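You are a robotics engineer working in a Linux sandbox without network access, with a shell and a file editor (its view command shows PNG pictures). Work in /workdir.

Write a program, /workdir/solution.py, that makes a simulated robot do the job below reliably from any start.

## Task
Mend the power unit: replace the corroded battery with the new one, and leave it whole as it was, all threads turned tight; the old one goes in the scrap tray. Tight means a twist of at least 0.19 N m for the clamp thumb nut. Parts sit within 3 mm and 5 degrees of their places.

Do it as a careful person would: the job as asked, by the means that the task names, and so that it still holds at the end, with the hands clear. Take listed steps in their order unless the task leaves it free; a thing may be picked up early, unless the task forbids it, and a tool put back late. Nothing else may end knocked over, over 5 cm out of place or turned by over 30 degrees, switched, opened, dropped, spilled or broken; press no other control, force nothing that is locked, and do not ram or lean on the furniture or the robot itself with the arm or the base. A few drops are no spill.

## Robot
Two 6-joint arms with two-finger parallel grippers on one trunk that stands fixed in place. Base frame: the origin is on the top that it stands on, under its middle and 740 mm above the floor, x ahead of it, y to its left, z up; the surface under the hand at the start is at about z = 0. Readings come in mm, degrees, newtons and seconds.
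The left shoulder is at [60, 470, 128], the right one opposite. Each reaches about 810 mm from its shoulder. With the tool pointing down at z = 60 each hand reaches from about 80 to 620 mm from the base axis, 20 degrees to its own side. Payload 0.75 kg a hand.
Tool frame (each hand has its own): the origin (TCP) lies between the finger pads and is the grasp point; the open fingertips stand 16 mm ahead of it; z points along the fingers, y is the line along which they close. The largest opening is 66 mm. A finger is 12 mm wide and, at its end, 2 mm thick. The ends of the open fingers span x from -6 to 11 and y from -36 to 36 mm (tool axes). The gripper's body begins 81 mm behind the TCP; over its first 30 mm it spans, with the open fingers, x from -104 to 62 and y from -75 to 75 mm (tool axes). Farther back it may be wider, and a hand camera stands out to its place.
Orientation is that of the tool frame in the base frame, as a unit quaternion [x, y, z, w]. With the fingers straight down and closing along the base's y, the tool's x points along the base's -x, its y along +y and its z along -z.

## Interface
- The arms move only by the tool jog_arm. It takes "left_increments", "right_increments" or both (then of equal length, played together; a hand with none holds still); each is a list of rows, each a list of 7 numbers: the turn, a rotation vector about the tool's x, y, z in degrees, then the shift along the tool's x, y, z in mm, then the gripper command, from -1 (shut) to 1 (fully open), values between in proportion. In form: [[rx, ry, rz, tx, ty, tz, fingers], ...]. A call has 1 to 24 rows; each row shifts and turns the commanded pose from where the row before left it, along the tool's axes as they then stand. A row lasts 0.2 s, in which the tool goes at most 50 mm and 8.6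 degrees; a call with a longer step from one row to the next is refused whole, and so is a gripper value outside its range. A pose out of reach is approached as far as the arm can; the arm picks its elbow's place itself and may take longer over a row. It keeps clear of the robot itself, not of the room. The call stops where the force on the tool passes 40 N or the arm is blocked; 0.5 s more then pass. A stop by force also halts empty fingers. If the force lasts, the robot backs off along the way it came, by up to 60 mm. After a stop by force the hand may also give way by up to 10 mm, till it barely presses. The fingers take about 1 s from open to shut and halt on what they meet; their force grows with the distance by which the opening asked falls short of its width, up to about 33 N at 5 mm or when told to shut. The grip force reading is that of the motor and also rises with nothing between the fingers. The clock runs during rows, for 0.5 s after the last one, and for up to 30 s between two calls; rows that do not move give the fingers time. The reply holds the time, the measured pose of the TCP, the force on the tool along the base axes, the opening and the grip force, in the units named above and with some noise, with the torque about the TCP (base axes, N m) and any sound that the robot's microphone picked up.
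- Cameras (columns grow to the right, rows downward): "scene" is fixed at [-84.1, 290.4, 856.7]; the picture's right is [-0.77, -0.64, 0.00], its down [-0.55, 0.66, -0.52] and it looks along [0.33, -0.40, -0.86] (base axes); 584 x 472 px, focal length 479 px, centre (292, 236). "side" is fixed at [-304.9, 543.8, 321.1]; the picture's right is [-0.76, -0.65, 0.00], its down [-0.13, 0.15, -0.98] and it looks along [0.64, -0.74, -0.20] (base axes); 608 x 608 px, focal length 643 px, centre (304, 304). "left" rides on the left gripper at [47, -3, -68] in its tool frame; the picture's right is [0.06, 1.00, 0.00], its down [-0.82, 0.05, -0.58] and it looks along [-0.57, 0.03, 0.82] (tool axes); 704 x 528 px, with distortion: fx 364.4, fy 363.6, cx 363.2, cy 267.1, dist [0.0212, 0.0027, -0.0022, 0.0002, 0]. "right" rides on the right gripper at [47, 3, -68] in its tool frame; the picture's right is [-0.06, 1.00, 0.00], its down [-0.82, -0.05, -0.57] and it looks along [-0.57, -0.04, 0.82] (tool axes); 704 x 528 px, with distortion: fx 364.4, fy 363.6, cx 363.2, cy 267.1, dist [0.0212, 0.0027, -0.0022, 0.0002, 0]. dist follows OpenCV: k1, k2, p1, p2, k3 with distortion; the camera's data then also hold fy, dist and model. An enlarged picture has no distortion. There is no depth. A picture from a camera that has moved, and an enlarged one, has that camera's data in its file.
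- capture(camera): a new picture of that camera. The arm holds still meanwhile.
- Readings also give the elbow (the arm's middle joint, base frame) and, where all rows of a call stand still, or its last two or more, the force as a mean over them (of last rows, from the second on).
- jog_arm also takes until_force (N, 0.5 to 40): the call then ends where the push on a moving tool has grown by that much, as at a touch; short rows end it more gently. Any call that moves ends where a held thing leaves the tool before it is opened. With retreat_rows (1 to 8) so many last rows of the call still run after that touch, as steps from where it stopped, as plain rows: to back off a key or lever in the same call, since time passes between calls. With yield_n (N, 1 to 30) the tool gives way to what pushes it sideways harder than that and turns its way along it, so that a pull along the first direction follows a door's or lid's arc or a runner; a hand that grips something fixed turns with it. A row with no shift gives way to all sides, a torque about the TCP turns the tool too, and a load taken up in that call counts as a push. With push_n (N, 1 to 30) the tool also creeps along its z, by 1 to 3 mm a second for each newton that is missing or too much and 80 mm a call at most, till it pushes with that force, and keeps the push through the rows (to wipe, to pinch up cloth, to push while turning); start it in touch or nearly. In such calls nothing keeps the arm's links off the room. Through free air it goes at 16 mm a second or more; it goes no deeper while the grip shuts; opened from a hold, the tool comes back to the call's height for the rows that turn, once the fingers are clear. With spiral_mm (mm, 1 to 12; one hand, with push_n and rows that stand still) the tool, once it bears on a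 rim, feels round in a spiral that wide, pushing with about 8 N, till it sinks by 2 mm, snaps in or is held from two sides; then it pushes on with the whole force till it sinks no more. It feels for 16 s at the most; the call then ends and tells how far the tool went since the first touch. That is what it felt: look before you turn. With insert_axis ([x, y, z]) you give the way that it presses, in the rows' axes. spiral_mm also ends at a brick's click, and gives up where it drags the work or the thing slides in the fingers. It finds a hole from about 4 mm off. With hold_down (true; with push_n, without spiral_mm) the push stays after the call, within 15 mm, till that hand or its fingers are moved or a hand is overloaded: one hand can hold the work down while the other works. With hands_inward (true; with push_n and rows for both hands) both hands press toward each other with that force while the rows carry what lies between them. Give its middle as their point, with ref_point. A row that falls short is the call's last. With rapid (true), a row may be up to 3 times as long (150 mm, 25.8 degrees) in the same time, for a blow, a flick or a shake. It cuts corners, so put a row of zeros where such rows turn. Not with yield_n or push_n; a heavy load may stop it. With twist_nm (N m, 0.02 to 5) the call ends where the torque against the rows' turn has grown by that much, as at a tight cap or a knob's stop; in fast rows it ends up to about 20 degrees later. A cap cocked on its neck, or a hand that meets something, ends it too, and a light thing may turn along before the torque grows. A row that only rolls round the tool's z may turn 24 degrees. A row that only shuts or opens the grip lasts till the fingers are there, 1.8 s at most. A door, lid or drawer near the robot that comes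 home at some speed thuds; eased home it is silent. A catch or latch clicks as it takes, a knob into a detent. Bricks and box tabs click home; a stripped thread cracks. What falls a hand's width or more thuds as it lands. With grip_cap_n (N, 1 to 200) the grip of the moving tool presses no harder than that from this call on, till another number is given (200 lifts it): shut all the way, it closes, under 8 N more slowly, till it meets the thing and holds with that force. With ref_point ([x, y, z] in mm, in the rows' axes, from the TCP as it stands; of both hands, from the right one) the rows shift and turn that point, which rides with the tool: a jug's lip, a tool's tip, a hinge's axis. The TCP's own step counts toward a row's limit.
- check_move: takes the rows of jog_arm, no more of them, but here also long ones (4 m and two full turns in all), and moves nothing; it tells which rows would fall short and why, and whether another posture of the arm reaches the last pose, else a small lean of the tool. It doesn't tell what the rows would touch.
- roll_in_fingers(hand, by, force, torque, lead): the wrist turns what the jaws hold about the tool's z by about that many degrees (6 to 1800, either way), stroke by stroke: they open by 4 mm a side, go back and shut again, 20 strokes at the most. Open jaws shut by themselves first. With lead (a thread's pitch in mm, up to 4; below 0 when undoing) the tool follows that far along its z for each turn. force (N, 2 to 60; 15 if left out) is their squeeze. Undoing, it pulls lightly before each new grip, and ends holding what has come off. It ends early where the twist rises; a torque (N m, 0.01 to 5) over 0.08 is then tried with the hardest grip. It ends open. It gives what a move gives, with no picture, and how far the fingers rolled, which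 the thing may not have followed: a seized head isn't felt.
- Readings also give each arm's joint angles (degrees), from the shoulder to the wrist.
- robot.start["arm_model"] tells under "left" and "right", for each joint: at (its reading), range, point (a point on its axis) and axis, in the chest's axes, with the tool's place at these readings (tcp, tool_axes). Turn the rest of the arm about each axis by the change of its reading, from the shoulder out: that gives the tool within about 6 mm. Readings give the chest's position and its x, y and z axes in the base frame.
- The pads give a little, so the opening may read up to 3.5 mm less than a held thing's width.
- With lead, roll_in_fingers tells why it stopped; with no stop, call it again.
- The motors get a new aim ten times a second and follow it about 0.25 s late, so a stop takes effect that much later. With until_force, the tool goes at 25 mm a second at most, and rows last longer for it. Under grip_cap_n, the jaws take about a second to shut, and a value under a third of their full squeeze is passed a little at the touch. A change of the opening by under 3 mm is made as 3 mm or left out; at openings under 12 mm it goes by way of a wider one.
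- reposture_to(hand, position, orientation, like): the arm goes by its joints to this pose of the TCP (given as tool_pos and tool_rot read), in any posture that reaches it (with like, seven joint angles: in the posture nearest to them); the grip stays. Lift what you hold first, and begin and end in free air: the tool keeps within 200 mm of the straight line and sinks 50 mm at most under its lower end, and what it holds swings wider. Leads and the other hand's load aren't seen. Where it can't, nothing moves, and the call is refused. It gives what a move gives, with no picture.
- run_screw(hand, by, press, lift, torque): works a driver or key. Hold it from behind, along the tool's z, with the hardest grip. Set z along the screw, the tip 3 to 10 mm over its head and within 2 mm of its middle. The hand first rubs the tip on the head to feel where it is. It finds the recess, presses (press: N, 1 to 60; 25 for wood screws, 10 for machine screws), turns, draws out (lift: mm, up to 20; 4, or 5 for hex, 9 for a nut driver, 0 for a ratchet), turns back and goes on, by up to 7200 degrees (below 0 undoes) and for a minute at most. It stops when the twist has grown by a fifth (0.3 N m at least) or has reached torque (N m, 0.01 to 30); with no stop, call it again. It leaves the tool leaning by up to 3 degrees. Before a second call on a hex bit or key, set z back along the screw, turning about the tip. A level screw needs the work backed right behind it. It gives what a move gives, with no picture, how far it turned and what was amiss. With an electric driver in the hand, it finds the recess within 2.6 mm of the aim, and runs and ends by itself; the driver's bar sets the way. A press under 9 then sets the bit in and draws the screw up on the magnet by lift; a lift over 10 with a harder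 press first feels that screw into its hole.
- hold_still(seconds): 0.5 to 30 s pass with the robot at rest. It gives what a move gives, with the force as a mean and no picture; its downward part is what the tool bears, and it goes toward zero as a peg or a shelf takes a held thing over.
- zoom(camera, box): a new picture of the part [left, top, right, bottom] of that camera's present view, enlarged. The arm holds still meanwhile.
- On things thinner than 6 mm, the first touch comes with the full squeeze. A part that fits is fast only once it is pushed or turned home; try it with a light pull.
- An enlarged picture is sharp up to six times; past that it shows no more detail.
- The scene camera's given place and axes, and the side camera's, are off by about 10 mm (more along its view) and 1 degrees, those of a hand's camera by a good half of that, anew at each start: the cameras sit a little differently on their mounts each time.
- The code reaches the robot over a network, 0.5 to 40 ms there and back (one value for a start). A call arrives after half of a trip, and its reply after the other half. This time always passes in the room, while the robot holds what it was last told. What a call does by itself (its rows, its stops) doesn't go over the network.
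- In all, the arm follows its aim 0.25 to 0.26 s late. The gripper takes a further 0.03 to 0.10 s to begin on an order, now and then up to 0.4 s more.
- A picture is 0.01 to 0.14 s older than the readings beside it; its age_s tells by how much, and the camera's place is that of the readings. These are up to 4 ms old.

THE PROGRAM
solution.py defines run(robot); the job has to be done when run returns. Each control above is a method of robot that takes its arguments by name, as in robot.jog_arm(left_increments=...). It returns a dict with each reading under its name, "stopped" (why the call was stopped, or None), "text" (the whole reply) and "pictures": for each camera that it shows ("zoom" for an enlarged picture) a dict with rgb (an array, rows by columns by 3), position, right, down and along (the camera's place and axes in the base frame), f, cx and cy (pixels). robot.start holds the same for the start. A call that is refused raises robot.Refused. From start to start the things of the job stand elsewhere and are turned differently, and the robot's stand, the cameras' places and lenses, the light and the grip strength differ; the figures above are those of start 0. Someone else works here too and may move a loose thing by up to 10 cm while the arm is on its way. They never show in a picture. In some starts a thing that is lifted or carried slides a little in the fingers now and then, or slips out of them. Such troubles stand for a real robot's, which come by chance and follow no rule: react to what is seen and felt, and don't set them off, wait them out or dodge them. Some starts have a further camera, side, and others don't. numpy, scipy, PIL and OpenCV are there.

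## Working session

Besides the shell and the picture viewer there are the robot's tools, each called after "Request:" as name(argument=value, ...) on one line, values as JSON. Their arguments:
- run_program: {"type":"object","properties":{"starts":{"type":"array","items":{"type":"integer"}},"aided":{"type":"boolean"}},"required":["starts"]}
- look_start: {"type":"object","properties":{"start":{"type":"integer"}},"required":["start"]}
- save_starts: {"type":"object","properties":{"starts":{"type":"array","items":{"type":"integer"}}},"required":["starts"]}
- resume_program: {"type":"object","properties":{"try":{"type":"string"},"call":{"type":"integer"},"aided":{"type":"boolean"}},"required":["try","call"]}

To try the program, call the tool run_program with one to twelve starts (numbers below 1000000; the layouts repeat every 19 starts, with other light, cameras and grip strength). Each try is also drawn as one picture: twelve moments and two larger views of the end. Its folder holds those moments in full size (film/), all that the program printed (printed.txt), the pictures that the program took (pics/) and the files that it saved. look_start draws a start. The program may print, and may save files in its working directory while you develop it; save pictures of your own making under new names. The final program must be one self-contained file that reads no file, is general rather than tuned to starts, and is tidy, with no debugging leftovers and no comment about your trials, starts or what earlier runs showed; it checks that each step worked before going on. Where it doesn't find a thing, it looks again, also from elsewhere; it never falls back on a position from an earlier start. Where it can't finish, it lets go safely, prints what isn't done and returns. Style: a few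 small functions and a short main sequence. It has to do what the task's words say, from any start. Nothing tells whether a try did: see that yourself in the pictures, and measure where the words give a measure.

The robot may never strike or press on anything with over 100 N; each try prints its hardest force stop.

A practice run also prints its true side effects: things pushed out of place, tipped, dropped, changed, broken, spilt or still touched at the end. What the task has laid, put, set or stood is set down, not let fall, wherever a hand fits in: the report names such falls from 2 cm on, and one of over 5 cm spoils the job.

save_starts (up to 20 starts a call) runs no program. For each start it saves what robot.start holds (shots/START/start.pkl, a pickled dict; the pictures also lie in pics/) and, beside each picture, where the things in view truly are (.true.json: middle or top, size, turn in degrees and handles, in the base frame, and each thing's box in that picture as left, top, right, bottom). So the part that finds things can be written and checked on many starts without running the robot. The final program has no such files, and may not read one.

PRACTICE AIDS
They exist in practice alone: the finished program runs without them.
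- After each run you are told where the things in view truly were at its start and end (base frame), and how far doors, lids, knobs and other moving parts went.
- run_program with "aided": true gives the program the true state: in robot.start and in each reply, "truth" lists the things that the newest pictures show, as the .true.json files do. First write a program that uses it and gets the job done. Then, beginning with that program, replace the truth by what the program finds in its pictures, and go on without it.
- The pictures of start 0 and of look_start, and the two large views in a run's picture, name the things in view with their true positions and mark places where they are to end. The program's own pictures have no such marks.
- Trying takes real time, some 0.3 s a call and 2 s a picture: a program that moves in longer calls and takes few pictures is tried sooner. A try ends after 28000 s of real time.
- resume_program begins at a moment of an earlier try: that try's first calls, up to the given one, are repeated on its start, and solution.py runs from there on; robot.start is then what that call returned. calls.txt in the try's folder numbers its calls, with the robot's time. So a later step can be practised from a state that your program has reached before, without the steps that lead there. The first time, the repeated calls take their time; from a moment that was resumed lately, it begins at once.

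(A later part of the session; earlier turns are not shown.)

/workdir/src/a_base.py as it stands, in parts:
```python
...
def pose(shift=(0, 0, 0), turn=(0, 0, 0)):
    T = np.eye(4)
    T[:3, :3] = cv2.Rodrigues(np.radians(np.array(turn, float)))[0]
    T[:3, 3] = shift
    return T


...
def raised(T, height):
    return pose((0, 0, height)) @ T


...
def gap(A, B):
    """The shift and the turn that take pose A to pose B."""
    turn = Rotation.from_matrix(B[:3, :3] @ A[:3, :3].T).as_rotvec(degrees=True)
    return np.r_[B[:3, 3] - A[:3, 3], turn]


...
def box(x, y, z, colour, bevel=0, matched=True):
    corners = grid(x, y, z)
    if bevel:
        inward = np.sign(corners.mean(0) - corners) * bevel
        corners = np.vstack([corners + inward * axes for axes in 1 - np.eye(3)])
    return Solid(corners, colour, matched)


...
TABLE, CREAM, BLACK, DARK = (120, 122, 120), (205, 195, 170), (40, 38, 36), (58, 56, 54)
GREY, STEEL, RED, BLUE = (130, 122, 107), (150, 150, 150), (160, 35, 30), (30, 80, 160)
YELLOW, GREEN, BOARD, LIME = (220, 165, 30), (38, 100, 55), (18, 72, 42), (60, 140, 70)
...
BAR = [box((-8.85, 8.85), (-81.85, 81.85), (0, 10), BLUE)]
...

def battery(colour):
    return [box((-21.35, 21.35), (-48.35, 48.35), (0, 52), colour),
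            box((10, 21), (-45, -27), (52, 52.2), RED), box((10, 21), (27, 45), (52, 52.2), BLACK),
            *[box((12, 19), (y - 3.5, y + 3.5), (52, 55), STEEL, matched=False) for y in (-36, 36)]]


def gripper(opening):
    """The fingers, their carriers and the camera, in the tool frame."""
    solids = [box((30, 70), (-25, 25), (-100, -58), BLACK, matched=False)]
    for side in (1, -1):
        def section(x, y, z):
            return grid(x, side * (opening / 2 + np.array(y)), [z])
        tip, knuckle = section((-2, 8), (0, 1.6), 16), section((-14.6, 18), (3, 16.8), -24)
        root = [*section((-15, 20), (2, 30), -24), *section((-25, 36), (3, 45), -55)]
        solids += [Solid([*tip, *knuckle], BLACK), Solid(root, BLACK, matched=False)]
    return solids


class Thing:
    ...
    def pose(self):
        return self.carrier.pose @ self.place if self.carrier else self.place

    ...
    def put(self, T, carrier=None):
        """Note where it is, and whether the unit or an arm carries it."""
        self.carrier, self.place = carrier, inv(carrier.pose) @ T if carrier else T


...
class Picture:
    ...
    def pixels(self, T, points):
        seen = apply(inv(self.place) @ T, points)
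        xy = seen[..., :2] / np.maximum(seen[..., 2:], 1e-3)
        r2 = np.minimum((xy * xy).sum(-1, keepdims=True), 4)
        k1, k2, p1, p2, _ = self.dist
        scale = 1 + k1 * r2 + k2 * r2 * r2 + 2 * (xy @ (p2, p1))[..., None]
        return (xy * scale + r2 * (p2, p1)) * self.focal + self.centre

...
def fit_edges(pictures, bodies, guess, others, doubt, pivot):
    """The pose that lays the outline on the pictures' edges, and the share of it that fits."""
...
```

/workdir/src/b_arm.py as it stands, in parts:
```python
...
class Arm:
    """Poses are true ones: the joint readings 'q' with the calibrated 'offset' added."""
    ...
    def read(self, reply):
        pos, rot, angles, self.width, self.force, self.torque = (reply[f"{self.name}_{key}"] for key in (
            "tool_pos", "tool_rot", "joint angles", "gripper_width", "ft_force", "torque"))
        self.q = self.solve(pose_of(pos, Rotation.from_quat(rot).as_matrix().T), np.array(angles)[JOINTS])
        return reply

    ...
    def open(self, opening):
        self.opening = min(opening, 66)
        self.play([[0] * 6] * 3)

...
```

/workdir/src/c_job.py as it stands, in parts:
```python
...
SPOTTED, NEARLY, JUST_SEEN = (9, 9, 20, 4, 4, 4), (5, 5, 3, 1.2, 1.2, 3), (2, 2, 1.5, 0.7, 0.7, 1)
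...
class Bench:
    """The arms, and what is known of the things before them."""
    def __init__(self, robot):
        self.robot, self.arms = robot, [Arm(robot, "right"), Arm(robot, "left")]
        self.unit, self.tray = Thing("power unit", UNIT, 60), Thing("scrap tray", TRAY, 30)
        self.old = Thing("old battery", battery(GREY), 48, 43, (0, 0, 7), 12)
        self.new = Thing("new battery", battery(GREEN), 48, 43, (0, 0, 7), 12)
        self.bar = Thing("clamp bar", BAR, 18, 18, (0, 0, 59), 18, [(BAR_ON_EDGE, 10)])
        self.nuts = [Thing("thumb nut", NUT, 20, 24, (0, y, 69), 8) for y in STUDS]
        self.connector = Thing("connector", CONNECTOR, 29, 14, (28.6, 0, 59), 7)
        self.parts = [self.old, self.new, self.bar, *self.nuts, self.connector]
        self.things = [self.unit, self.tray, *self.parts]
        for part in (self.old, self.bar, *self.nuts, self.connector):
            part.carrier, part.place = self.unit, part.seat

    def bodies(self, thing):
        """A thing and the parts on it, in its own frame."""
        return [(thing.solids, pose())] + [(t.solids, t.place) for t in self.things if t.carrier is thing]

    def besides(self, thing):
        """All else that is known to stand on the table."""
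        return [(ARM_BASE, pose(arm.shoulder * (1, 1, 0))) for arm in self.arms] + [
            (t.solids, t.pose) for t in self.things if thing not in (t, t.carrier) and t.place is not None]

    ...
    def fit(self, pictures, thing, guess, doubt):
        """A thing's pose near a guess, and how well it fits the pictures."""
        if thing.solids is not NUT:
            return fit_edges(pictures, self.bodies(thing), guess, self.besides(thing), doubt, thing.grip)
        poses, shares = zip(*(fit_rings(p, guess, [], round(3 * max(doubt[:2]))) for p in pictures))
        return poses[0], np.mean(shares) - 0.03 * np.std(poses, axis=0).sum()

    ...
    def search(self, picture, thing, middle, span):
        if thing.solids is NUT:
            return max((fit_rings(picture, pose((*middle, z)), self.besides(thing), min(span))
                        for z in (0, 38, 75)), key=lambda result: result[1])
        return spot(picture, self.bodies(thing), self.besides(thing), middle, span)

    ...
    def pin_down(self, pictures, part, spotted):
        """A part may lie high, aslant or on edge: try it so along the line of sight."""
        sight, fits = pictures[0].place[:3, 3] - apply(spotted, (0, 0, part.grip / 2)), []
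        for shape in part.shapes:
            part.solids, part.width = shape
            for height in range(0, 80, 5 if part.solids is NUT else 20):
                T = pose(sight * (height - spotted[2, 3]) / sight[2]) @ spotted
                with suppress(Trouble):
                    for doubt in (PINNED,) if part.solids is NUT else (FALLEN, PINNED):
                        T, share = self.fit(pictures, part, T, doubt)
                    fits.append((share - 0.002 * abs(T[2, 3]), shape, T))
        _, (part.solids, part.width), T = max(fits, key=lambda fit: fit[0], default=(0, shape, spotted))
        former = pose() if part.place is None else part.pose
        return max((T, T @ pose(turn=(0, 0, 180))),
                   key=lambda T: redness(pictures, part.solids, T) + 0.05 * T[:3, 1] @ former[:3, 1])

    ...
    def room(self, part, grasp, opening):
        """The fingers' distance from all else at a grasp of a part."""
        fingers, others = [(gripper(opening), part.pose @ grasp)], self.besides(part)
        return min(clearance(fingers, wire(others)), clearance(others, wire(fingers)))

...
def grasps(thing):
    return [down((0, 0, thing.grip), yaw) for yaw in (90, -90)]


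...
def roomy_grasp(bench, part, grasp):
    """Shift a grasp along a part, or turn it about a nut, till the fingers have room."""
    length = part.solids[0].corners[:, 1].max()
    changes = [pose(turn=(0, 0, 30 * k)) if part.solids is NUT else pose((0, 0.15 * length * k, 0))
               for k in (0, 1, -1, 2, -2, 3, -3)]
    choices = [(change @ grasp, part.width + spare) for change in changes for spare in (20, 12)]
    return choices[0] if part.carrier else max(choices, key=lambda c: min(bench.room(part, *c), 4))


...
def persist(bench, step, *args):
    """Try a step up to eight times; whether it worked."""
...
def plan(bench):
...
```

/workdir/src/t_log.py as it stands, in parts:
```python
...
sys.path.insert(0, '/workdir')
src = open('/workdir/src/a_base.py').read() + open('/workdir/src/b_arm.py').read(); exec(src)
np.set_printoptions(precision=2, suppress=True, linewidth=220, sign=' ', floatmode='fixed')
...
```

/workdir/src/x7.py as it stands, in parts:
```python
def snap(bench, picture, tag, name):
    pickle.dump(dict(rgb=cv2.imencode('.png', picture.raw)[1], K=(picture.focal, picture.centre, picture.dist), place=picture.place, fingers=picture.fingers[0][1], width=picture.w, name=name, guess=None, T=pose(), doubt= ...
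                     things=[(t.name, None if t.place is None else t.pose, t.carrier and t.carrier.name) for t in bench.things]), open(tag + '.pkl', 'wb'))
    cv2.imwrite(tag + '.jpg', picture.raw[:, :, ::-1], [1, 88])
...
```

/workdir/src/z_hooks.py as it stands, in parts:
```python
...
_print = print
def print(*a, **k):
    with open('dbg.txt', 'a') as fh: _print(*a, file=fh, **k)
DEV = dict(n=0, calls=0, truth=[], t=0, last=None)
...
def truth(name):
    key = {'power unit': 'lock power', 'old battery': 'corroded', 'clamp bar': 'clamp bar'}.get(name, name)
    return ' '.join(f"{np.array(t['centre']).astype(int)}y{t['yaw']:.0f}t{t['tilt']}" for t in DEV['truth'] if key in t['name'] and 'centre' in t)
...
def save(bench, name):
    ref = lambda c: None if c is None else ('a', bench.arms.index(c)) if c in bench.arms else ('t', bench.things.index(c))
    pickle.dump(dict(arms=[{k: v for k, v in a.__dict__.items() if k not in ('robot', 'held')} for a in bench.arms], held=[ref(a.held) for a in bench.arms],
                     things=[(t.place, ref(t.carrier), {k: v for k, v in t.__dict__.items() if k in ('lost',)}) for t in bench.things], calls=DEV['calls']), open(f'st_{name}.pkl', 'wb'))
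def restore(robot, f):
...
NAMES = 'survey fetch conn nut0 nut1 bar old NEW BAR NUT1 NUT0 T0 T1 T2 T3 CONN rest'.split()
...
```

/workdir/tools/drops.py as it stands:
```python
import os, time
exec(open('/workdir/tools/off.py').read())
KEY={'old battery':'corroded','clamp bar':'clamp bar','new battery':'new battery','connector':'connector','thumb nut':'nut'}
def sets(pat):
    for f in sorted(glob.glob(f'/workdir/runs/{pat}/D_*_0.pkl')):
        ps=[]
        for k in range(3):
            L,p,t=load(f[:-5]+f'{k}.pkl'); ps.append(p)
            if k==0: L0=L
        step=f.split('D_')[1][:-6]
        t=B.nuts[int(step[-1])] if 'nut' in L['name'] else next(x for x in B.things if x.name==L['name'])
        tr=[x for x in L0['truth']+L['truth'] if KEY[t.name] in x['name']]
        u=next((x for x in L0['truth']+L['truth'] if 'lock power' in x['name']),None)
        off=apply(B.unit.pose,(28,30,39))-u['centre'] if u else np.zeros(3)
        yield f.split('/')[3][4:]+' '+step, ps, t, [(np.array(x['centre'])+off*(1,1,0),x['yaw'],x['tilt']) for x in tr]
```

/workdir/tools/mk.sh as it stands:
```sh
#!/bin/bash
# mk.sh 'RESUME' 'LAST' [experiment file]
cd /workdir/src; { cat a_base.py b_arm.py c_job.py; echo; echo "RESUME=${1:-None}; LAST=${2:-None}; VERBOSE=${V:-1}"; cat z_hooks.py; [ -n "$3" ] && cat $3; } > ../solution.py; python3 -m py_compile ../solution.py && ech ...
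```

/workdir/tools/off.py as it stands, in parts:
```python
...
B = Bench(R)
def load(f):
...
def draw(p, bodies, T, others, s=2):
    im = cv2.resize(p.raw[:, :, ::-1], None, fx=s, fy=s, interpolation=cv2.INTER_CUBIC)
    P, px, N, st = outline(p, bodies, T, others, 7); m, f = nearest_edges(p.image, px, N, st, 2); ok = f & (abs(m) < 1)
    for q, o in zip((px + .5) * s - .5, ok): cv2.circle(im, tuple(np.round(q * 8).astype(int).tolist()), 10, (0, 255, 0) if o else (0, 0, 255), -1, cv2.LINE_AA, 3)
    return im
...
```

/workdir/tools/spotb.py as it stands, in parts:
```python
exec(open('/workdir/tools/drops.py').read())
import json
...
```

```bash
cd /workdir && python3 - <<'E'
s=open('src/c_job.py').read()
def sub(a,b,n=1):
    global s
    assert s.count(a)>=1,a
    s=s.replace(a,b,n)
sub('''                        T, share = self.fit(pictures, part, T, doubt)
''','''                        T, share = self.fit(pictures, part, T, doubt * np.r_[1, 1, 1, 1, part.width / 43, 1])
''')
sub('''[(gripper(opening), part.pose @ grasp)]''','''[(gripper(opening), part.pose @ raised(grasp, 3))]''')
sub('''    return choices[0] if part.carrier else max(choices, key=lambda c: min(bench.room(part, *c), 4))
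''','''    merits = [min(bench.room(part, *choice), 4) - k / 4 for k, choice in enumerate(choices)]
    return choices[0 if part.carrier else np.argmax(merits)]
''')
open('src/c_job.py','w').write(s)
E
cat > /tmp/d7.py <<'E'
exec(open('/workdir/tools/drops.py').read())
ims=[]
for name,ps,t,tr in sets('068*'):
    if name not in ('start1 fetch','start3 old','start10 old','start7 old','start0 BAR','start3 bar'): continue
    T,score=B.search(ps[0],t,t.pose[:2,3],(140,140)); G=B.pin_down(ps,t,T); G,q=B.fit(ps[:1],t,G,NEARLY); t.put(G); print(name,q,gap(pose(),G),B.room(t,grasps(t)[0],t.width+20),roomy_grasp(B,t,grasps(t)[0])[0][1,3].round())
    p=ps[0]; im=draw(p,B.bodies(t),G,B.besides(t),3); u=(p.pixels(G,(0,0,20))*3).astype(int); u=np.clip(u,(240,200),(2112-240,1584-200))
    ims.append(im[u[1]-200:u[1]+200,u[0]-240:u[0]+240])
cv2.imwrite('/tmp/a.png',np.vstack([np.hstack(ims[:3]),np.hstack(ims[3:])]))
E
python3 /tmp/d7.py
```

```text
start0 BAR 0.8970588235294118 [216.9 -82.7  57.6  -0.3  -5.2   1.3] 1.6464780381516775 0.0
start1 fetch 0.4368932038834951 [139.3  43.8   2.    6.7  -3.9 101.7] 41.60334643627772 0.0
start10 old 0.45161290322580644 [ 259.4 -335.8   -1.     0.8   -1.5   54.1] 4.083947759151158 0.0
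start3 bar 0.8705882352941177 [ 268.4 -130.4   58.3    0.     3.5    0.1] 2.800777985991779 0.0
start3 old 0.3645833333333333 [ 293.8 -282.3   17.1  -16.2   -5.3    1.4] 23.971285738238805 0.0
start7 old 0.4 [ 245.  -319.9    0.4    3.    -5.  -112.9] 5.762141653505957 0.0
```

View /tmp/a.png

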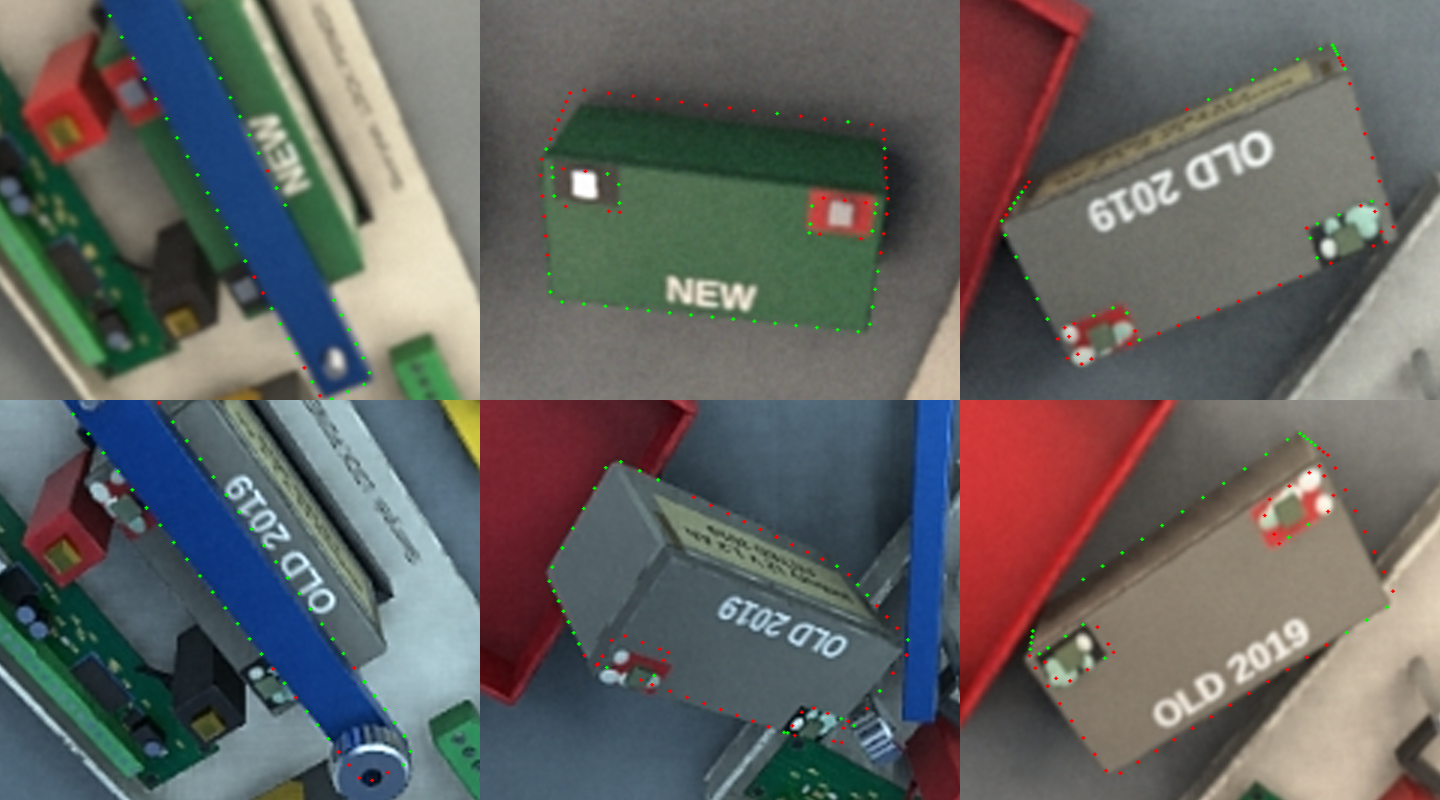

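```bash
cd /workdir && cat > /tmp/d8.py <<'E'
exec(open('/workdir/tools/off.py').read())
def model(c,m):
    s=battery(c)
    for x in s[1:3]: x.matched=m
    return s
res={}
for f in sorted(glob.glob('runs/06[47]_start*/L0[3-6]*.pkl')):
    L=pickle.load(open(f,'rb'))
    if L['name']!='old battery': continue
    L,p,t=load(f); kind=('hand ' + ('low' if L['guess'][2,3]<35 and L['guess'][1,3]>B.unit.pose[1,3]-100 else 'tray')) if L['carrier'] else 'tray'
    for tag,c,m in (('old',(112,104,90),True),('new',GREY,True),('newU',GREY,False),('oldU',(112,104,90),False),('midU',(120,111,96),False)):
        t.solids=model(c,m)
        T,q=fit_edges([p],B.bodies(t),L['guess'],B.besides(t),L['doubt'],t.grip)
        res.setdefault((kind,tag),[]).append((q,norm(gap(L['guess'],T)[:3])))
for k,v in sorted(res.items()):
    v=np.array(v); print(k,len(v),'q',np.sort(v[:,0]*100)[[0,1,2,len(v)//2]].astype(int),'shift',np.sort(v[:,1])[[len(v)//2,-3,-2,-1]])
E
python3 /tmp/d8.py
```

```text
('hand low', 'midU') 22 q [51 55 59 70] shift [1.1 1.4 1.6 2.4]
('hand low', 'new') 22 q [49 50 52 59] shift [0.8 1.3 1.4 1.6]
('hand low', 'newU') 22 q [57 58 59 72] shift [1.1 1.4 1.4 1.6]
('hand low', 'old') 22 q [47 48 49 57] shift [0.9 1.4 1.5 1.6]
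('hand low', 'oldU') 22 q [54 54 55 70] shift [1.1 1.4 2.2 3.5]
('hand tray', 'midU') 22 q [35 37 38 67] shift [3.  6.1 7.3 9. ]
('hand tray', 'new') 22 q [29 36 37 57] shift [1.9 6.9 6.9 9.3]
('hand tray', 'newU') 22 q [36 37 38 68] shift [3.  5.5 6.  9. ]
('hand tray', 'old') 22 q [28 31 38 58] shift [0.5 5.7 6.5 8.5]
('hand tray', 'oldU') 22 q [28 39 39 68] shift [2.  6.  8.2 9. ]
('tray', 'midU') 22 q [80 80 88 96] shift [1.9 3.  3.1 3.4]
('tray', 'new') 22 q [67 72 72 83] shift [2.  2.9 3.2 3.4]
('tray', 'newU') 22 q [72 75 79 94] shift [1.9 2.9 3.3 3.4]
('tray', 'old') 22 q [78 79 83 86] shift [2.  3.  3.2 3.4]
('tray', 'oldU') 22 q [85 92 92 97] shift [1.8 3.  3.2 3.4]
```

```bash
cd /workdir && python3 - <<'E'
s=open('src/a_base.py').read()
def sub(a,b,n=1):
    global s
    assert s.count(a)>=1,a
    s=s.replace(a,b,n)
a=s.index('def battery('); b=s.index('def gripper(')
s=s[:a]+'''def battery(colour, clean):
    return [box((-21.35, 21.35), (-48.35, 48.35), (0, 52), colour),
            box((10, 21), (-45, -27), (52, 52.2), RED, matched=clean),
            box((10, 21), (27, 45), (52, 52.2), BLACK, matched=clean),
            *[box((12, 19), (y - 3.5, y + 3.5), (52, 55), STEEL, matched=False) for y in (-36, 36)]]


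'''+s[b:]
open('src/a_base.py','w').write(s)
s=open('src/c_job.py').read()
sub('battery(GREY)','battery(GREY, False)'); sub('battery(GREEN)','battery(GREEN, True)')
open('src/c_job.py','w').write(s)
s=open('src/z_hooks.py').read()
sub("if k in ('lost',)}","if k in ('lost',)}")
s+='''_pin = Bench.pin_down
def pin(s, pictures, part, T):
    DEV['n'] += 1; t = time.process_time()
    for k, p in enumerate(pictures): snap(s, p, 'D_%03d_%d' % (DEV['n'], k), part.name)
    R = _pin(s, pictures, part, T); print('   pin D_%03d' % DEV['n'], part.name, gap(pose(), T)[:3], '->', gap(pose(), R), 'EDGE' * part.on_edge, truth(part.name), round(time.process_time() - t)); return R
Bench.pin_down = pin
_roomy = roomy_grasp
def roomy_grasp(bench, part, grasp):
    g, o = _roomy(bench, part, grasp)
    if norm(g - grasp) > 0.1 or o != part.width + 20: print('   roomy', gap(grasp, g), o, round(bench.room(part, grasp, part.width + 20), 1), round(bench.room(part, g, o), 1))
    return g, o
'''
open('src/z_hooks.py','w').write(s)
E
cat > src/x8.py <<'E'
DEV['drop'] = None
_play = Arm.play
def play(s, rows, **o):
    if s.held and DEV['drop'] is not None and not o and s.held.pose[2, 3] > DEV['high']:
        moving = [i for i, r in enumerate(rows) if any(r[3:])]
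        if DEV['drop'] < len(moving):
            k = moving[DEV['drop']]; DEV['drop'] = None
            if k: _play(s, rows[:k])
            print('   DROP', s.held.name, gap(DEV['bench'].unit.pose, s.held.pose))
            s.opening = s.held.width + 7; _play(s, [[0] * 6] * 2); s.opening = 0
            return _play(s, [[0] * 6] * 4)
        DEV['drop'] -= len(moving)
    return _play(s, rows, **o)
Arm.play = play
def experiment(bench):
    rng = np.random.default_rng(SEED + int(abs(bench.robot.start['left_tool_pos'][0]) * 10)); todo = list(zip(NAMES, plan(bench)))
    try:
        for name, step in todo:
            if name in SKIP: continue
            print(f'== {name} call {DEV["calls"]}'); save(bench, name); DEV['high'] = 10
            DEV['drop'] = int(rng.uniform(0, 26 if name.islower() else 16)) if rng.uniform() < CHANCE.get(name, 0) else None
            if not persist(bench, *step[1:]):
                _print('NOT DONE', name, DEV['calls']); print('NOT DONE', name); save(bench, 'trouble'); break
    except Exception: print(traceback.format_exc()); raise
    print('== end call', DEV['calls'])
SEED = 0; SKIP = ('T0', 'T1', 'T2', 'T3'); CHANCE = dict(fetch=.4, conn=.3, bar=.6, old=.4, NEW=.4, BAR=.7, CONN=.3)
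E
tools/mk.sh None None x8.py; cat tools/rep.py
```

```text
built
import sys, glob, re
for d in sorted(sum([glob.glob(f'/workdir/runs/{p}*') for p in sys.argv[1:]], [])):
    step = ''; out = []; dips = {}
    for l in open(d + '/dbg.txt'):
        if l.startswith('=='): step = l.split()[1]
        if l.startswith('  !!') and 'feel_ar' not in l and 'as much as was asked' not in l and 'held from two' not in l: out.append(f'   {step} {l.strip()[3:150]}')
        if l.startswith('NOT DONE') or 'Traceback' in l: out.append('   ' + l.strip())
        if l.startswith('   dip 9'): dips[step] = dips.get(step, '') + l.split()[2][0]
        for w in ('thud', 'crack'):
            if w in l and l.startswith('    #'): out.append(f'   {step} {l.strip()[:120]}')
    print(d.split('/')[-1], ' '.join(f'{k}:{v}' for k, v in dips.items())); print(*out, sep='\n', end='\n' if out else '')
```

Request:
run_program(starts=[0,1,2,3,4,7,10,12], aided=true)

```text
start 0: the program crashed; ended at 110 s after 51 calls; force stops 0; side effects: none; picture: runs/069_start0/film.png
truly, at the start (base frame, mm): new battery middle [218.0, 176.0, 28.0], turned 94.0 degrees; battery clamp bar middle [213.0, -80.0, 64.0], turned -90.0 degrees; clamp thumb nut middle [213.0, -12.0, 75.0], turned -90.0 degrees; clamp thumb nut middle [213.0, -148.0, 75.0], turned -90.0 degrees; battery connector middle [242.0, -80.0, 72.0], turned -90.0 degrees; corroded battery middle [213.0, -80.0, 35.0], turned -90.0 degrees; scrap tray top [251.0, -340.0, 4.0], turned -90.0 degrees; lock power unit middle [241.0, -50.0, 39.0], turned -90.0 degrees; leaflet middle [501.0, -3.0, 133.0], turned -98.0 degrees; scrap tray middle [251.0, -340.0, 15.0], turned -90.0 degrees
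truly, at the end (base frame, mm): new battery middle [218.0, 176.0, 28.0], turned 94.0 degrees; battery clamp bar middle [213.0, -80.0, 64.0], turned -90.0 degrees; clamp thumb nut middle [213.0, -12.0, 75.0], turned -90.0 degrees; clamp thumb nut middle [213.0, -148.0, 75.0], turned -90.0 degrees; battery connector middle [242.0, -80.0, 72.0], turned -90.0 degrees; corroded battery middle [213.0, -80.0, 35.0], turned -90.0 degrees; scrap tray top [251.0, -340.0, 4.0], turned -90.0 degrees; scrap tray middle [251.0, -340.0, 15.0], turned -90.0 degrees; lock power unit middle [241.0, -50.0, 39.0], turned -90.0 degrees; leaflet middle [501.0, -3.0, 133.0], turned -98.0 degrees
Traceback (most recent call last):
  File "solution.py", line 1292, in run
    if 'experiment' in globals(): return experiment(bench)
                                         ~~~~~~~~~~^^^^^^^
  File "solution.py", line 1335, in experiment
    if not persist(bench, *step[1:]):
           ~~~~~~~^^^^^^^^^^^^^^^^^^
  File "solution.py", line 1138, in persist
    step(bench, *args)
    ~~~~^^^^^^^^^^^^^^
  File "solution.py", line 1035, in survey
    bench.find(bench.new)
    ~~~~~~~~~~^^^^^^^^^^^
  File "solution.py", line 799, in find
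    T = self.pin_down(pictures, thing, T)
  File "solution.py", line 1306, in pin
    for k, p in enumerate(pictures): snap(s, p, 'D_%03d_%d' % (DEV['n'], k), part.name)
                                     ^^^^
NameError: name 'snap' is not defined. Did you mean: 'scrap'?

start 1: the program crashed; ended at 109 s after 50 calls; force stops 0; side effects: none; picture: runs/069_start1/film.png
truly, at the start (base frame, mm): new battery middle [435.0, 88.0, 28.0], turned 110.0 degrees; battery clamp bar middle [263.0, -80.0, 64.0], turned -90.0 degrees; clamp thumb nut middle [263.0, -12.0, 75.0], turned -90.0 degrees; clamp thumb nut middle [263.0, -148.0, 75.0], turned -90.0 degrees; battery connector middle [292.0, -80.0, 72.0], turned -90.0 degrees; corroded battery middle [263.0, -80.0, 35.0], turned -90.0 degrees; scrap tray top [301.0, -340.0, 4.0], turned -90.0 degrees; lock power unit middle [291.0, -50.0, 39.0], turned -90.0 degrees; scrap tray middle [301.0, -340.0, 15.0], turned -90.0 degrees; leaflet middle [643.0, -8.0, 133.0], turned -89.0 degrees
truly, at the end (base frame, mm): new battery middle [435.0, 88.0, 28.0], turned 110.0 degrees; battery clamp bar middle [263.0, -80.0, 64.0], turned -90.0 degrees; clamp thumb nut middle [263.0, -12.0, 75.0], turned -90.0 degrees; clamp thumb nut middle [263.0, -148.0, 75.0], turned -90.0 degrees; battery connector middle [292.0, -80.0, 72.0], turned -90.0 degrees; corroded battery middle [263.0, -80.0, 35.0], turned -90.0 degrees; scrap tray top [301.0, -340.0, 4.0], turned -90.0 degrees; scrap tray middle [301.0, -340.0, 15.0], turned -90.0 degrees; lock power unit middle [291.0, -50.0, 39.0], turned -90.0 degrees; leaflet middle [643.0, -8.0, 133.0], turned -89.0 degrees; sealed screw tub middle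 [696.0, 430.0, 32.0], turned -86.0 degrees
Traceback (most recent call last):
  File "solution.py", line 1292, in run
    if 'experiment' in globals(): return experiment(bench)
                                         ~~~~~~~~~~^^^^^^^
  File "solution.py", line 1335, in experiment
    if not persist(bench, *step[1:]):
           ~~~~~~~^^^^^^^^^^^^^^^^^^
  File "solution.py", line 1138, in persist
    step(bench, *args)
    ~~~~^^^^^^^^^^^^^^
  File "solution.py", line 1035, in survey
    bench.find(bench.new)
    ~~~~~~~~~~^^^^^^^^^^^
  File "solution.py", line 799, in find
    T = self.pin_down(pictures, thing, T)
  File "solution.py", line 1306, in pin
    for k, p in enumerate(pictures): snap(s, p, 'D_%03d_%d' % (DEV['n'], k), part.name)
                                     ^^^^
NameError: name 'snap' is not defined. Did you mean: 'scrap'?

start 2: the program crashed; ended at 111 s after 51 calls; force stops 0; side effects: none; picture: runs/069_start2/film.png
truly, at the start (base frame, mm): new battery middle [262.0, 190.0, 28.0], turned 36.0 degrees; battery clamp bar middle [213.0, -80.0, 64.0], turned -90.0 degrees; clamp thumb nut middle [213.0, -12.0, 75.0], turned -90.0 degrees; clamp thumb nut middle [213.0, -148.0, 75.0], turned -90.0 degrees; battery connector middle [242.0, -80.0, 72.0], turned -90.0 degrees; corroded battery middle [213.0, -80.0, 35.0], turned -90.0 degrees; scrap tray top [251.0, -340.0, 4.0], turned -90.0 degrees; lock power unit middle [241.0, -50.0, 39.0], turned -90.0 degrees; leaflet middle [567.0, 17.0, 133.0], turned -85.0 degrees; scrap tray middle [251.0, -340.0, 15.0], turned -90.0 degrees; product box middle [646.0, -570.0, 30.0], turned -93.0 degrees
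truly, at the end (base frame, mm): new battery middle [262.0, 190.0, 28.0], turned 36.0 degrees; battery clamp bar middle [213.0, -80.0, 64.0], turned -90.0 degrees; clamp thumb nut middle [213.0, -12.0, 75.0], turned -90.0 degrees; clamp thumb nut middle [213.0, -148.0, 75.0], turned -90.0 degrees; battery connector middle [242.0, -80.0, 72.0], turned -90.0 degrees; corroded battery middle [213.0, -80.0, 35.0], turned -90.0 degrees; scrap tray top [251.0, -340.0, 4.0], turned -90.0 degrees; scrap tray middle [251.0, -340.0, 15.0], turned -90.0 degrees; lock power unit middle [241.0, -50.0, 39.0], turned -90.0 degrees; leaflet middle [567.0, 17.0, 133.0], turned -85.0 degrees; product box middle [646.0, -570.0, 30.0], turned -93.0 degrees
Traceback (most recent call last):
  File "solution.py", line 1292, in run
    if 'experiment' in globals(): return experiment(bench)
                                         ~~~~~~~~~~^^^^^^^
  File "solution.py", line 1335, in experiment
    if not persist(bench, *step[1:]):
           ~~~~~~~^^^^^^^^^^^^^^^^^^
  File "solution.py", line 1138, in persist
    step(bench, *args)
    ~~~~^^^^^^^^^^^^^^
  File "solution.py", line 1035, in survey
    bench.find(bench.new)
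    ~~~~~~~~~~^^^^^^^^^^^
  File "solution.py", line 799, in find
    T = self.pin_down(pictures, thing, T)
  File "solution.py", line 1306, in pin
    for k, p in enumerate(pictures): snap(s, p, 'D_%03d_%d' % (DEV['n'], k), part.name)
                                     ^^^^
NameError: name 'snap' is not defined. Did you mean: 'scrap'?

start 3: the program crashed; ended at 108 s after 50 calls; force stops 0; side effects: none; picture: runs/069_start3/film.png
truly, at the start (base frame, mm): new battery middle [385.0, 121.0, 28.0], turned -28.0 degrees; battery clamp bar middle [263.0, -130.0, 64.0], turned -90.0 degrees; clamp thumb nut middle [263.0, -62.0, 75.0], turned -90.0 degrees; clamp thumb nut middle [263.0, -198.0, 75.0], turned -90.0 degrees; battery connector middle [292.0, -130.0, 72.0], turned -90.0 degrees; corroded battery middle [263.0, -130.0, 35.0], turned -90.0 degrees; scrap tray top [301.0, -390.0, 4.0], turned -90.0 degrees; lock power unit middle [291.0, -100.0, 39.0], turned -90.0 degrees; leaflet middle [586.0, -113.0, 133.0], turned -100.0 degrees; scrap tray middle [301.0, -390.0, 15.0], turned -90.0 degrees
truly, at the end (base frame, mm): new battery middle [385.0, 121.0, 28.0], turned -28.0 degrees; battery clamp bar middle [263.0, -130.0, 64.0], turned -90.0 degrees; clamp thumb nut middle [263.0, -62.0, 75.0], turned -90.0 degrees; clamp thumb nut middle [263.0, -198.0, 75.0], turned -90.0 degrees; battery connector middle [292.0, -130.0, 72.0], turned -90.0 degrees; corroded battery middle [263.0, -130.0, 35.0], turned -90.0 degrees; scrap tray top [301.0, -390.0, 4.0], turned -90.0 degrees; scrap tray middle [301.0, -390.0, 15.0], turned -90.0 degrees; lock power unit middle [291.0, -100.0, 39.0], turned -90.0 degrees; leaflet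 middle [586.0, -113.0, 133.0], turned -100.0 degrees
Traceback (most recent call last):
  File "solution.py", line 1292, in run
    if 'experiment' in globals(): return experiment(bench)
                                         ~~~~~~~~~~^^^^^^^
  File "solution.py", line 1335, in experiment
    if not persist(bench, *step[1:]):
           ~~~~~~~^^^^^^^^^^^^^^^^^^
  File "solution.py", line 1138, in persist
    step(bench, *args)
    ~~~~^^^^^^^^^^^^^^
  File "solution.py", line 1035, in survey
    bench.find(bench.new)
    ~~~~~~~~~~^^^^^^^^^^^
  File "solution.py", line 799, in find
    T = self.pin_down(pictures, thing, T)
  File "solution.py", line 1306, in pin
    for k, p in enumerate(pictures): snap(s, p, 'D_%03d_%d' % (DEV['n'], k), part.name)
                                     ^^^^
NameError: name 'snap' is not defined. Did you mean: 'scrap'?

start 4: the program crashed; ended at 109 s after 51 calls; force stops 0; side effects: none; picture: runs/069_start4/film.png
truly, at the start (base frame, mm): new battery middle [397.0, 210.0, 28.0], turned -33.0 degrees; battery clamp bar middle [263.0, -30.0, 64.0], turned -90.0 degrees; clamp thumb nut middle [263.0, 38.0, 75.0], turned -90.0 degrees; clamp thumb nut middle [263.0, -98.0, 75.0], turned -90.0 degrees; battery connector middle [292.0, -30.0, 72.0], turned -90.0 degrees; corroded battery middle [263.0, -30.0, 35.0], turned -90.0 degrees; scrap tray top [301.0, -290.0, 4.0], turned -90.0 degrees; lock power unit middle [291.0, 0.0, 39.0], turned -90.0 degrees; scrap tray middle [301.0, -290.0, 15.0], turned -90.0 degrees; leaflet middle [597.0, -112.0, 133.0], turned -94.0 degrees
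truly, at the end (base frame, mm): new battery middle [397.0, 210.0, 28.0], turned -33.0 degrees; battery clamp bar middle [263.0, -30.0, 64.0], turned -90.0 degrees; clamp thumb nut middle [263.0, 38.0, 75.0], turned -90.0 degrees; clamp thumb nut middle [263.0, -98.0, 75.0], turned -90.0 degrees; battery connector middle [292.0, -30.0, 72.0], turned -90.0 degrees; corroded battery middle [263.0, -30.0, 35.0], turned -90.0 degrees; scrap tray top [301.0, -290.0, 4.0], turned -90.0 degrees; scrap tray middle [301.0, -290.0, 15.0], turned -90.0 degrees; lock power unit middle [291.0, 0.0, 39.0], turned -90.0 degrees; sealed screw tub middle [696.0, 480.0, 32.0], turned -86.0 degrees
Traceback (most recent call last):
  File "solution.py", line 1292, in run
    if 'experiment' in globals(): return experiment(bench)
                                         ~~~~~~~~~~^^^^^^^
  File "solution.py", line 1335, in experiment
    if not persist(bench, *step[1:]):
           ~~~~~~~^^^^^^^^^^^^^^^^^^
  File "solution.py", line 1138, in persist
    step(bench, *args)
    ~~~~^^^^^^^^^^^^^^
  File "solution.py", line 1035, in survey
    bench.find(bench.new)
    ~~~~~~~~~~^^^^^^^^^^^
  File "solution.py", line 799, in find
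    T = self.pin_down(pictures, thing, T)
  File "solution.py", line 1306, in pin
    for k, p in enumerate(pictures): snap(s, p, 'D_%03d_%d' % (DEV['n'], k), part.name)
                                     ^^^^
NameError: name 'snap' is not defined. Did you mean: 'scrap'?

start 7: the program crashed; ended at 102 s after 49 calls; force stops 0; side effects: none; picture: runs/069_start7/film.png
truly, at the start (base frame, mm): new battery middle [249.0, 99.0, 28.0], turned 137.0 degrees; battery clamp bar middle [213.0, -180.0, 64.0], turned -90.0 degrees; clamp thumb nut middle [213.0, -112.0, 75.0], turned -90.0 degrees; clamp thumb nut middle [213.0, -248.0, 75.0], turned -90.0 degrees; battery connector middle [242.0, -180.0, 72.0], turned -90.0 degrees; corroded battery middle [213.0, -180.0, 35.0], turned -90.0 degrees; scrap tray top [251.0, -440.0, 4.0], turned -90.0 degrees; scrap tray middle [251.0, -440.0, 15.0], turned -90.0 degrees; terminal block middle [586.0, 430.0, 8.0], turned -83.0 degrees; sealed screw tub middle [646.0, 330.0, 32.0], turned -86.0 degrees; lock power unit middle [241.0, -150.0, 39.0], turned -90.0 degrees; leaflet middle [524.0, -150.0, 133.0], turned -94.0 degrees
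truly, at the end (base frame, mm): new battery middle [249.0, 99.0, 28.0], turned 137.0 degrees; battery clamp bar middle [213.0, -180.0, 64.0], turned -90.0 degrees; clamp thumb nut middle [213.0, -112.0, 75.0], turned -90.0 degrees; clamp thumb nut middle [213.0, -248.0, 75.0], turned -90.0 degrees; battery connector middle [242.0, -180.0, 72.0], turned -90.0 degrees; corroded battery middle [213.0, -180.0, 35.0], turned -90.0 degrees; scrap tray top [251.0, -440.0, 4.0], turned -90.0 degrees; scrap tray middle [251.0, -440.0, 15.0], turned -90.0 degrees; lock power unit middle [241.0, -150.0, 39.0], turned -90.0 degrees; leaflet middle [524.0, -150.0, 133.0], turned -94.0 degrees
Traceback (most recent call last):
  File "solution.py", line 1292, in run
    if 'experiment' in globals(): return experiment(bench)
                                         ~~~~~~~~~~^^^^^^^
  File "solution.py", line 1335, in experiment
    if not persist(bench, *step[1:]):
           ~~~~~~~^^^^^^^^^^^^^^^^^^
  File "solution.py", line 1138, in persist
    step(bench, *args)
    ~~~~^^^^^^^^^^^^^^
  File "solution.py", line 1035, in survey
    bench.find(bench.new)
    ~~~~~~~~~~^^^^^^^^^^^
  File "solution.py", line 799, in find
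    T = self.pin_down(pictures, thing, T)
  File "solution.py", line 1306, in pin
    for k, p in enumerate(pictures): snap(s, p, 'D_%03d_%d' % (DEV['n'], k), part.name)
                                     ^^^^
NameError: name 'snap' is not defined. Did you mean: 'scrap'?

start 10: the program crashed; ended at 101 s after 48 calls; force stops 0; side effects: none; picture: runs/069_start10/film.png
truly, at the start (base frame, mm): new battery middle [341.0, 100.0, 28.0], turned 102.0 degrees; battery clamp bar middle [263.0, -180.0, 64.0], turned -90.0 degrees; clamp thumb nut middle [263.0, -112.0, 75.0], turned -90.0 degrees; clamp thumb nut middle [263.0, -248.0, 75.0], turned -90.0 degrees; battery connector middle [292.0, -180.0, 72.0], turned -90.0 degrees; corroded battery middle [263.0, -180.0, 35.0], turned -90.0 degrees; scrap tray top [301.0, -440.0, 4.0], turned -90.0 degrees; terminal block middle [636.0, 430.0, 8.0], turned -83.0 degrees; scrap tray middle [301.0, -440.0, 15.0], turned -90.0 degrees; sealed screw tub middle [696.0, 330.0, 32.0], turned -86.0 degrees; leaflet middle [543.0, -189.0, 133.0], turned -91.0 degrees; lock power unit middle [291.0, -150.0, 39.0], turned -90.0 degrees
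truly, at the end (base frame, mm): new battery middle [341.0, 100.0, 28.0], turned 102.0 degrees; battery clamp bar middle [263.0, -180.0, 64.0], turned -90.0 degrees; clamp thumb nut middle [263.0, -112.0, 75.0], turned -90.0 degrees; clamp thumb nut middle [263.0, -248.0, 75.0], turned -90.0 degrees; battery connector middle [292.0, -180.0, 72.0], turned -90.0 degrees; corroded battery middle [263.0, -180.0, 35.0], turned -90.0 degrees; scrap tray top [301.0, -440.0, 4.0], turned -90.0 degrees; scrap tray middle [301.0, -440.0, 15.0], turned -90.0 degrees; lock power unit middle [291.0, -150.0, 39.0], turned -90.0 degrees; sealed screw tub middle [696.0, 330.0, 32.0], turned -86.0 degrees; leaflet middle [543.0, -189.0, 133.0], turned -91.0 degrees
Traceback (most recent call last):
  File "solution.py", line 1292, in run
    if 'experiment' in globals(): return experiment(bench)
                                         ~~~~~~~~~~^^^^^^^
  File "solution.py", line 1335, in experiment
    if not persist(bench, *step[1:]):
           ~~~~~~~^^^^^^^^^^^^^^^^^^
  File "solution.py", line 1138, in persist
    step(bench, *args)
    ~~~~^^^^^^^^^^^^^^
  File "solution.py", line 1035, in survey
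    bench.find(bench.new)
    ~~~~~~~~~~^^^^^^^^^^^
  File "solution.py", line 799, in find
    T = self.pin_down(pictures, thing, T)
  File "solution.py", line 1306, in pin
    for k, p in enumerate(pictures): snap(s, p, 'D_%03d_%d' % (DEV['n'], k), part.name)
                                     ^^^^
NameError: name 'snap' is not defined. Did you mean: 'scrap'?

start 12: the program crashed; ended at 112 s after 51 calls; force stops 0; side effects: none; picture: runs/069_start12/film.png
truly, at the start (base frame, mm): new battery middle [122.0, 203.0, 28.0], turned -137.0 degrees; battery clamp bar middle [163.0, -30.0, 64.0], turned -90.0 degrees; clamp thumb nut middle [163.0, 38.0, 75.0], turned -90.0 degrees; clamp thumb nut middle [163.0, -98.0, 75.0], turned -90.0 degrees; battery connector middle [192.0, -30.0, 72.0], turned -90.0 degrees; corroded battery middle [163.0, -30.0, 35.0], turned -90.0 degrees; scrap tray top [201.0, -290.0, 4.0], turned -90.0 degrees; leaflet middle [473.0, 38.0, 133.0], turned -77.0 degrees; lock power unit middle [191.0, 0.0, 39.0], turned -90.0 degrees; scrap tray middle [201.0, -290.0, 15.0], turned -90.0 degrees
truly, at the end (base frame, mm): new battery middle [122.0, 203.0, 28.0], turned -137.0 degrees; battery clamp bar middle [163.0, -30.0, 64.0], turned -90.0 degrees; clamp thumb nut middle [163.0, 38.0, 75.0], turned -90.0 degrees; clamp thumb nut middle [163.0, -98.0, 75.0], turned -90.0 degrees; battery connector middle [192.0, -30.0, 72.0], turned -90.0 degrees; corroded battery middle [163.0, -30.0, 35.0], turned -90.0 degrees; scrap tray top [201.0, -290.0, 4.0], turned -90.0 degrees; scrap tray middle [201.0, -290.0, 15.0], turned -90.0 degrees; lock power unit middle [191.0, 0.0, 39.0], turned -90.0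 degrees; product box middle [596.0, -520.0, 30.0], turned -93.0 degrees; leaflet middle [473.0, 38.0, 133.0], turned -77.0 degrees
Traceback (most recent call last):
  File "solution.py", line 1292, in run
    if 'experiment' in globals(): return experiment(bench)
                                         ~~~~~~~~~~^^^^^^^
  File "solution.py", line 1335, in experiment
    if not persist(bench, *step[1:]):
           ~~~~~~~^^^^^^^^^^^^^^^^^^
  File "solution.py", line 1138, in persist
    step(bench, *args)
    ~~~~^^^^^^^^^^^^^^
  File "solution.py", line 1035, in survey
    bench.find(bench.new)
    ~~~~~~~~~~^^^^^^^^^^^
  File "solution.py", line 799, in find
    T = self.pin_down(pictures, thing, T)
  File "solution.py", line 1306, in pin
    for k, p in enumerate(pictures): snap(s, p, 'D_%03d_%d' % (DEV['n'], k), part.name)
                                     ^^^^
NameError: name 'snap' is not defined. Did you mean: 'scrap'?
```

```bash
cd /workdir && sed -n 1,4p src/x7.py >> src/z_hooks.py && tools/mk.sh None None x8.py && (python3 -m pyflakes solution.py 2>&1 | head)
```

```text
built
python3.13: No module named pyflakes
```

Request:
run_program(starts=[0,3], aided=true)

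```text
start 0: the program ran to its end; ended at 1186 s after 747 calls; force stops 0; side effects: none; picture: runs/070_start0/film.png
truly, at the start (base frame, mm): new battery middle [218.0, 176.0, 28.0], turned 94.0 degrees; battery clamp bar middle [213.0, -80.0, 64.0], turned -90.0 degrees; clamp thumb nut middle [213.0, -12.0, 75.0], turned -90.0 degrees; clamp thumb nut middle [213.0, -148.0, 75.0], turned -90.0 degrees; battery connector middle [242.0, -80.0, 72.0], turned -90.0 degrees; corroded battery middle [213.0, -80.0, 35.0], turned -90.0 degrees; scrap tray top [251.0, -340.0, 4.0], turned -90.0 degrees; lock power unit middle [241.0, -50.0, 39.0], turned -90.0 degrees; leaflet middle [501.0, -3.0, 133.0], turned -98.0 degrees; scrap tray middle [251.0, -340.0, 15.0], turned -90.0 degrees
truly, at the end (base frame, mm): new battery middle [212.0, -80.0, 35.0], turned -90.0 degrees; battery clamp bar middle [212.0, -81.0, 64.0], turned -90.0 degrees; clamp thumb nut middle [213.0, -12.0, 76.0], turned 54.0 degrees; clamp thumb nut middle [213.0, -148.0, 75.0], turned -146.0 degrees; battery connector middle [242.0, -80.0, 72.0], turned -90.0 degrees; corroded battery middle [251.0, -340.0, 32.0], turned 90.0 degrees; scrap tray top [251.0, -340.0, 4.0], turned -90.0 degrees; scrap tray middle [251.0, -340.0, 15.0], turned -90.0 degrees

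start 3: the program ran to its end; ended at 1235 s after 791 calls; force stops 0; side effects: none; picture: runs/070_start3/film.png
truly, at the start (base frame, mm): new battery middle [385.0, 121.0, 28.0], turned -28.0 degrees; battery clamp bar middle [263.0, -130.0, 64.0], turned -90.0 degrees; clamp thumb nut middle [263.0, -62.0, 75.0], turned -90.0 degrees; clamp thumb nut middle [263.0, -198.0, 75.0], turned -90.0 degrees; battery connector middle [292.0, -130.0, 72.0], turned -90.0 degrees; corroded battery middle [263.0, -130.0, 35.0], turned -90.0 degrees; scrap tray top [301.0, -390.0, 4.0], turned -90.0 degrees; lock power unit middle [291.0, -100.0, 39.0], turned -90.0 degrees; leaflet middle [586.0, -113.0, 133.0], turned -100.0 degrees; scrap tray middle [301.0, -390.0, 15.0], turned -90.0 degrees
truly, at the end (base frame, mm): new battery middle [262.0, -131.0, 35.0], turned -90.0 degrees; battery clamp bar middle [263.0, -130.0, 64.0], turned -90.0 degrees; clamp thumb nut middle [262.0, -63.0, 75.0], turned 58.0 degrees; clamp thumb nut middle [262.0, -199.0, 75.0], turned -118.0 degrees; battery connector middle [291.0, -131.0, 72.0], turned -90.0 degrees; corroded battery middle [298.0, -390.0, 32.0], turned 91.0 degrees; scrap tray middle [301.0, -390.0, 15.0], turned -90.0 degrees
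```

```bash
cd /workdir && for d in runs/070*; do echo $d; grep -E "^==|DROP|!!|pin |roomy|NOT DONE" $d/dbg.txt | grep -v feel_ar | cut -c1-200; done
```

```text
runs/070_start0
== survey call 0
   pin D_014 new battery [218. 175.   0.] -> [ 214.9  176.4    1.6   -4.     1.3 -173.3]  [218 176  28]y94t0 2
== fetch call 51
== conn call 81
== nut0 call 111
== nut1 call 191
== bar call 276
== old call 306
== NEW call 349
   DROP new battery [-88.5   7.6  91.5  -2.   -0.1  -0.4]
  !! #373 the part has slipped out of the fingers < play play jog move travel line_up insert
   pin D_046 new battery [128.  -81.6   0. ] -> [127.9 -83.    0.6   0.7  -0.6   1.1]  [123 -78  28]y-91t0 2
== BAR call 424
   DROP clamp bar [-17.7 -21.3  99.5  -0.3   0.9  -0.2]
  !! #447 the part has slipped out of the fingers < play play jog move travel line_up insert
  !! #457 too little of the thing is in view < outlines fit_edges g fit pin_down pin find
   pin D_059 clamp bar [210.6 -94.7   0. ] -> [ 199.3 -102.7   57.3   -1.3    0.9    5. ]  [ 196 -101   64]y-87t0 2
== NUT1 call 528
== NUT0 call 594
== CONN call 672
   DROP connector [ -85.3 -100.3   14.3   -0.2   -0.2    0.4]
  !! #691 the part has slipped out of the fingers < play play jog move rise travel line_up
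   pin D_088 connector [ 130.8 -184.     0. ] -> [ 130.8 -183.5    1.9   -1.    -1.6    1. ]  [ 125 -178   13]y-91t0 1
== rest call 745
== end call 747
runs/070_start3
== survey call 0
   pin D_014 new battery [393. 122.   0.] -> [396.4 128.7   1.3   1.8  -9.4  62. ]  [385 121  28]y-28t0 1
== fetch call 50
== conn call 86
   DROP connector [29.2 -0.3 59.1 -0.1 -0.1 -0.1]
== nut0 call 119
  !! #168 stopped in row 4 (right hand): the held thing left the tool; the commanded pose is now the measured one < play play twist twist stroke unscrew pick_up
== nut1 call 248
== bar call 338
== old call 367
== NEW call 407
== BAR call 453
   DROP clamp bar [-129.3  -67.2   17.2    0.2   -0.3   -0.1]
  !! #476 the part has slipped out of the fingers < play play jog move rise travel line_up
   pin D_056 clamp bar [ 143. -199.    0.] -> [ 142.8 -198.3   -0.5    0.2   -0.9   -0.1]  [ 135 -200    5]y-90t0 2
  !! #505 the part has slipped out of the fingers < play play jog move travel line_up insert
   pin D_061 clamp bar [ 203.9 -154.5    0. ] -> [ 204.  -153.6    1.    -0.9   -6.3   -3.2]  [ 195 -154   10]y-93t135 2
   roomy [  0.  -36.8   0.    0.    0.    0. ] 30 -4.7 5.1
== NUT1 call 597
== NUT0 call 678
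== CONN call 744
== rest call 789
== end call 791
```

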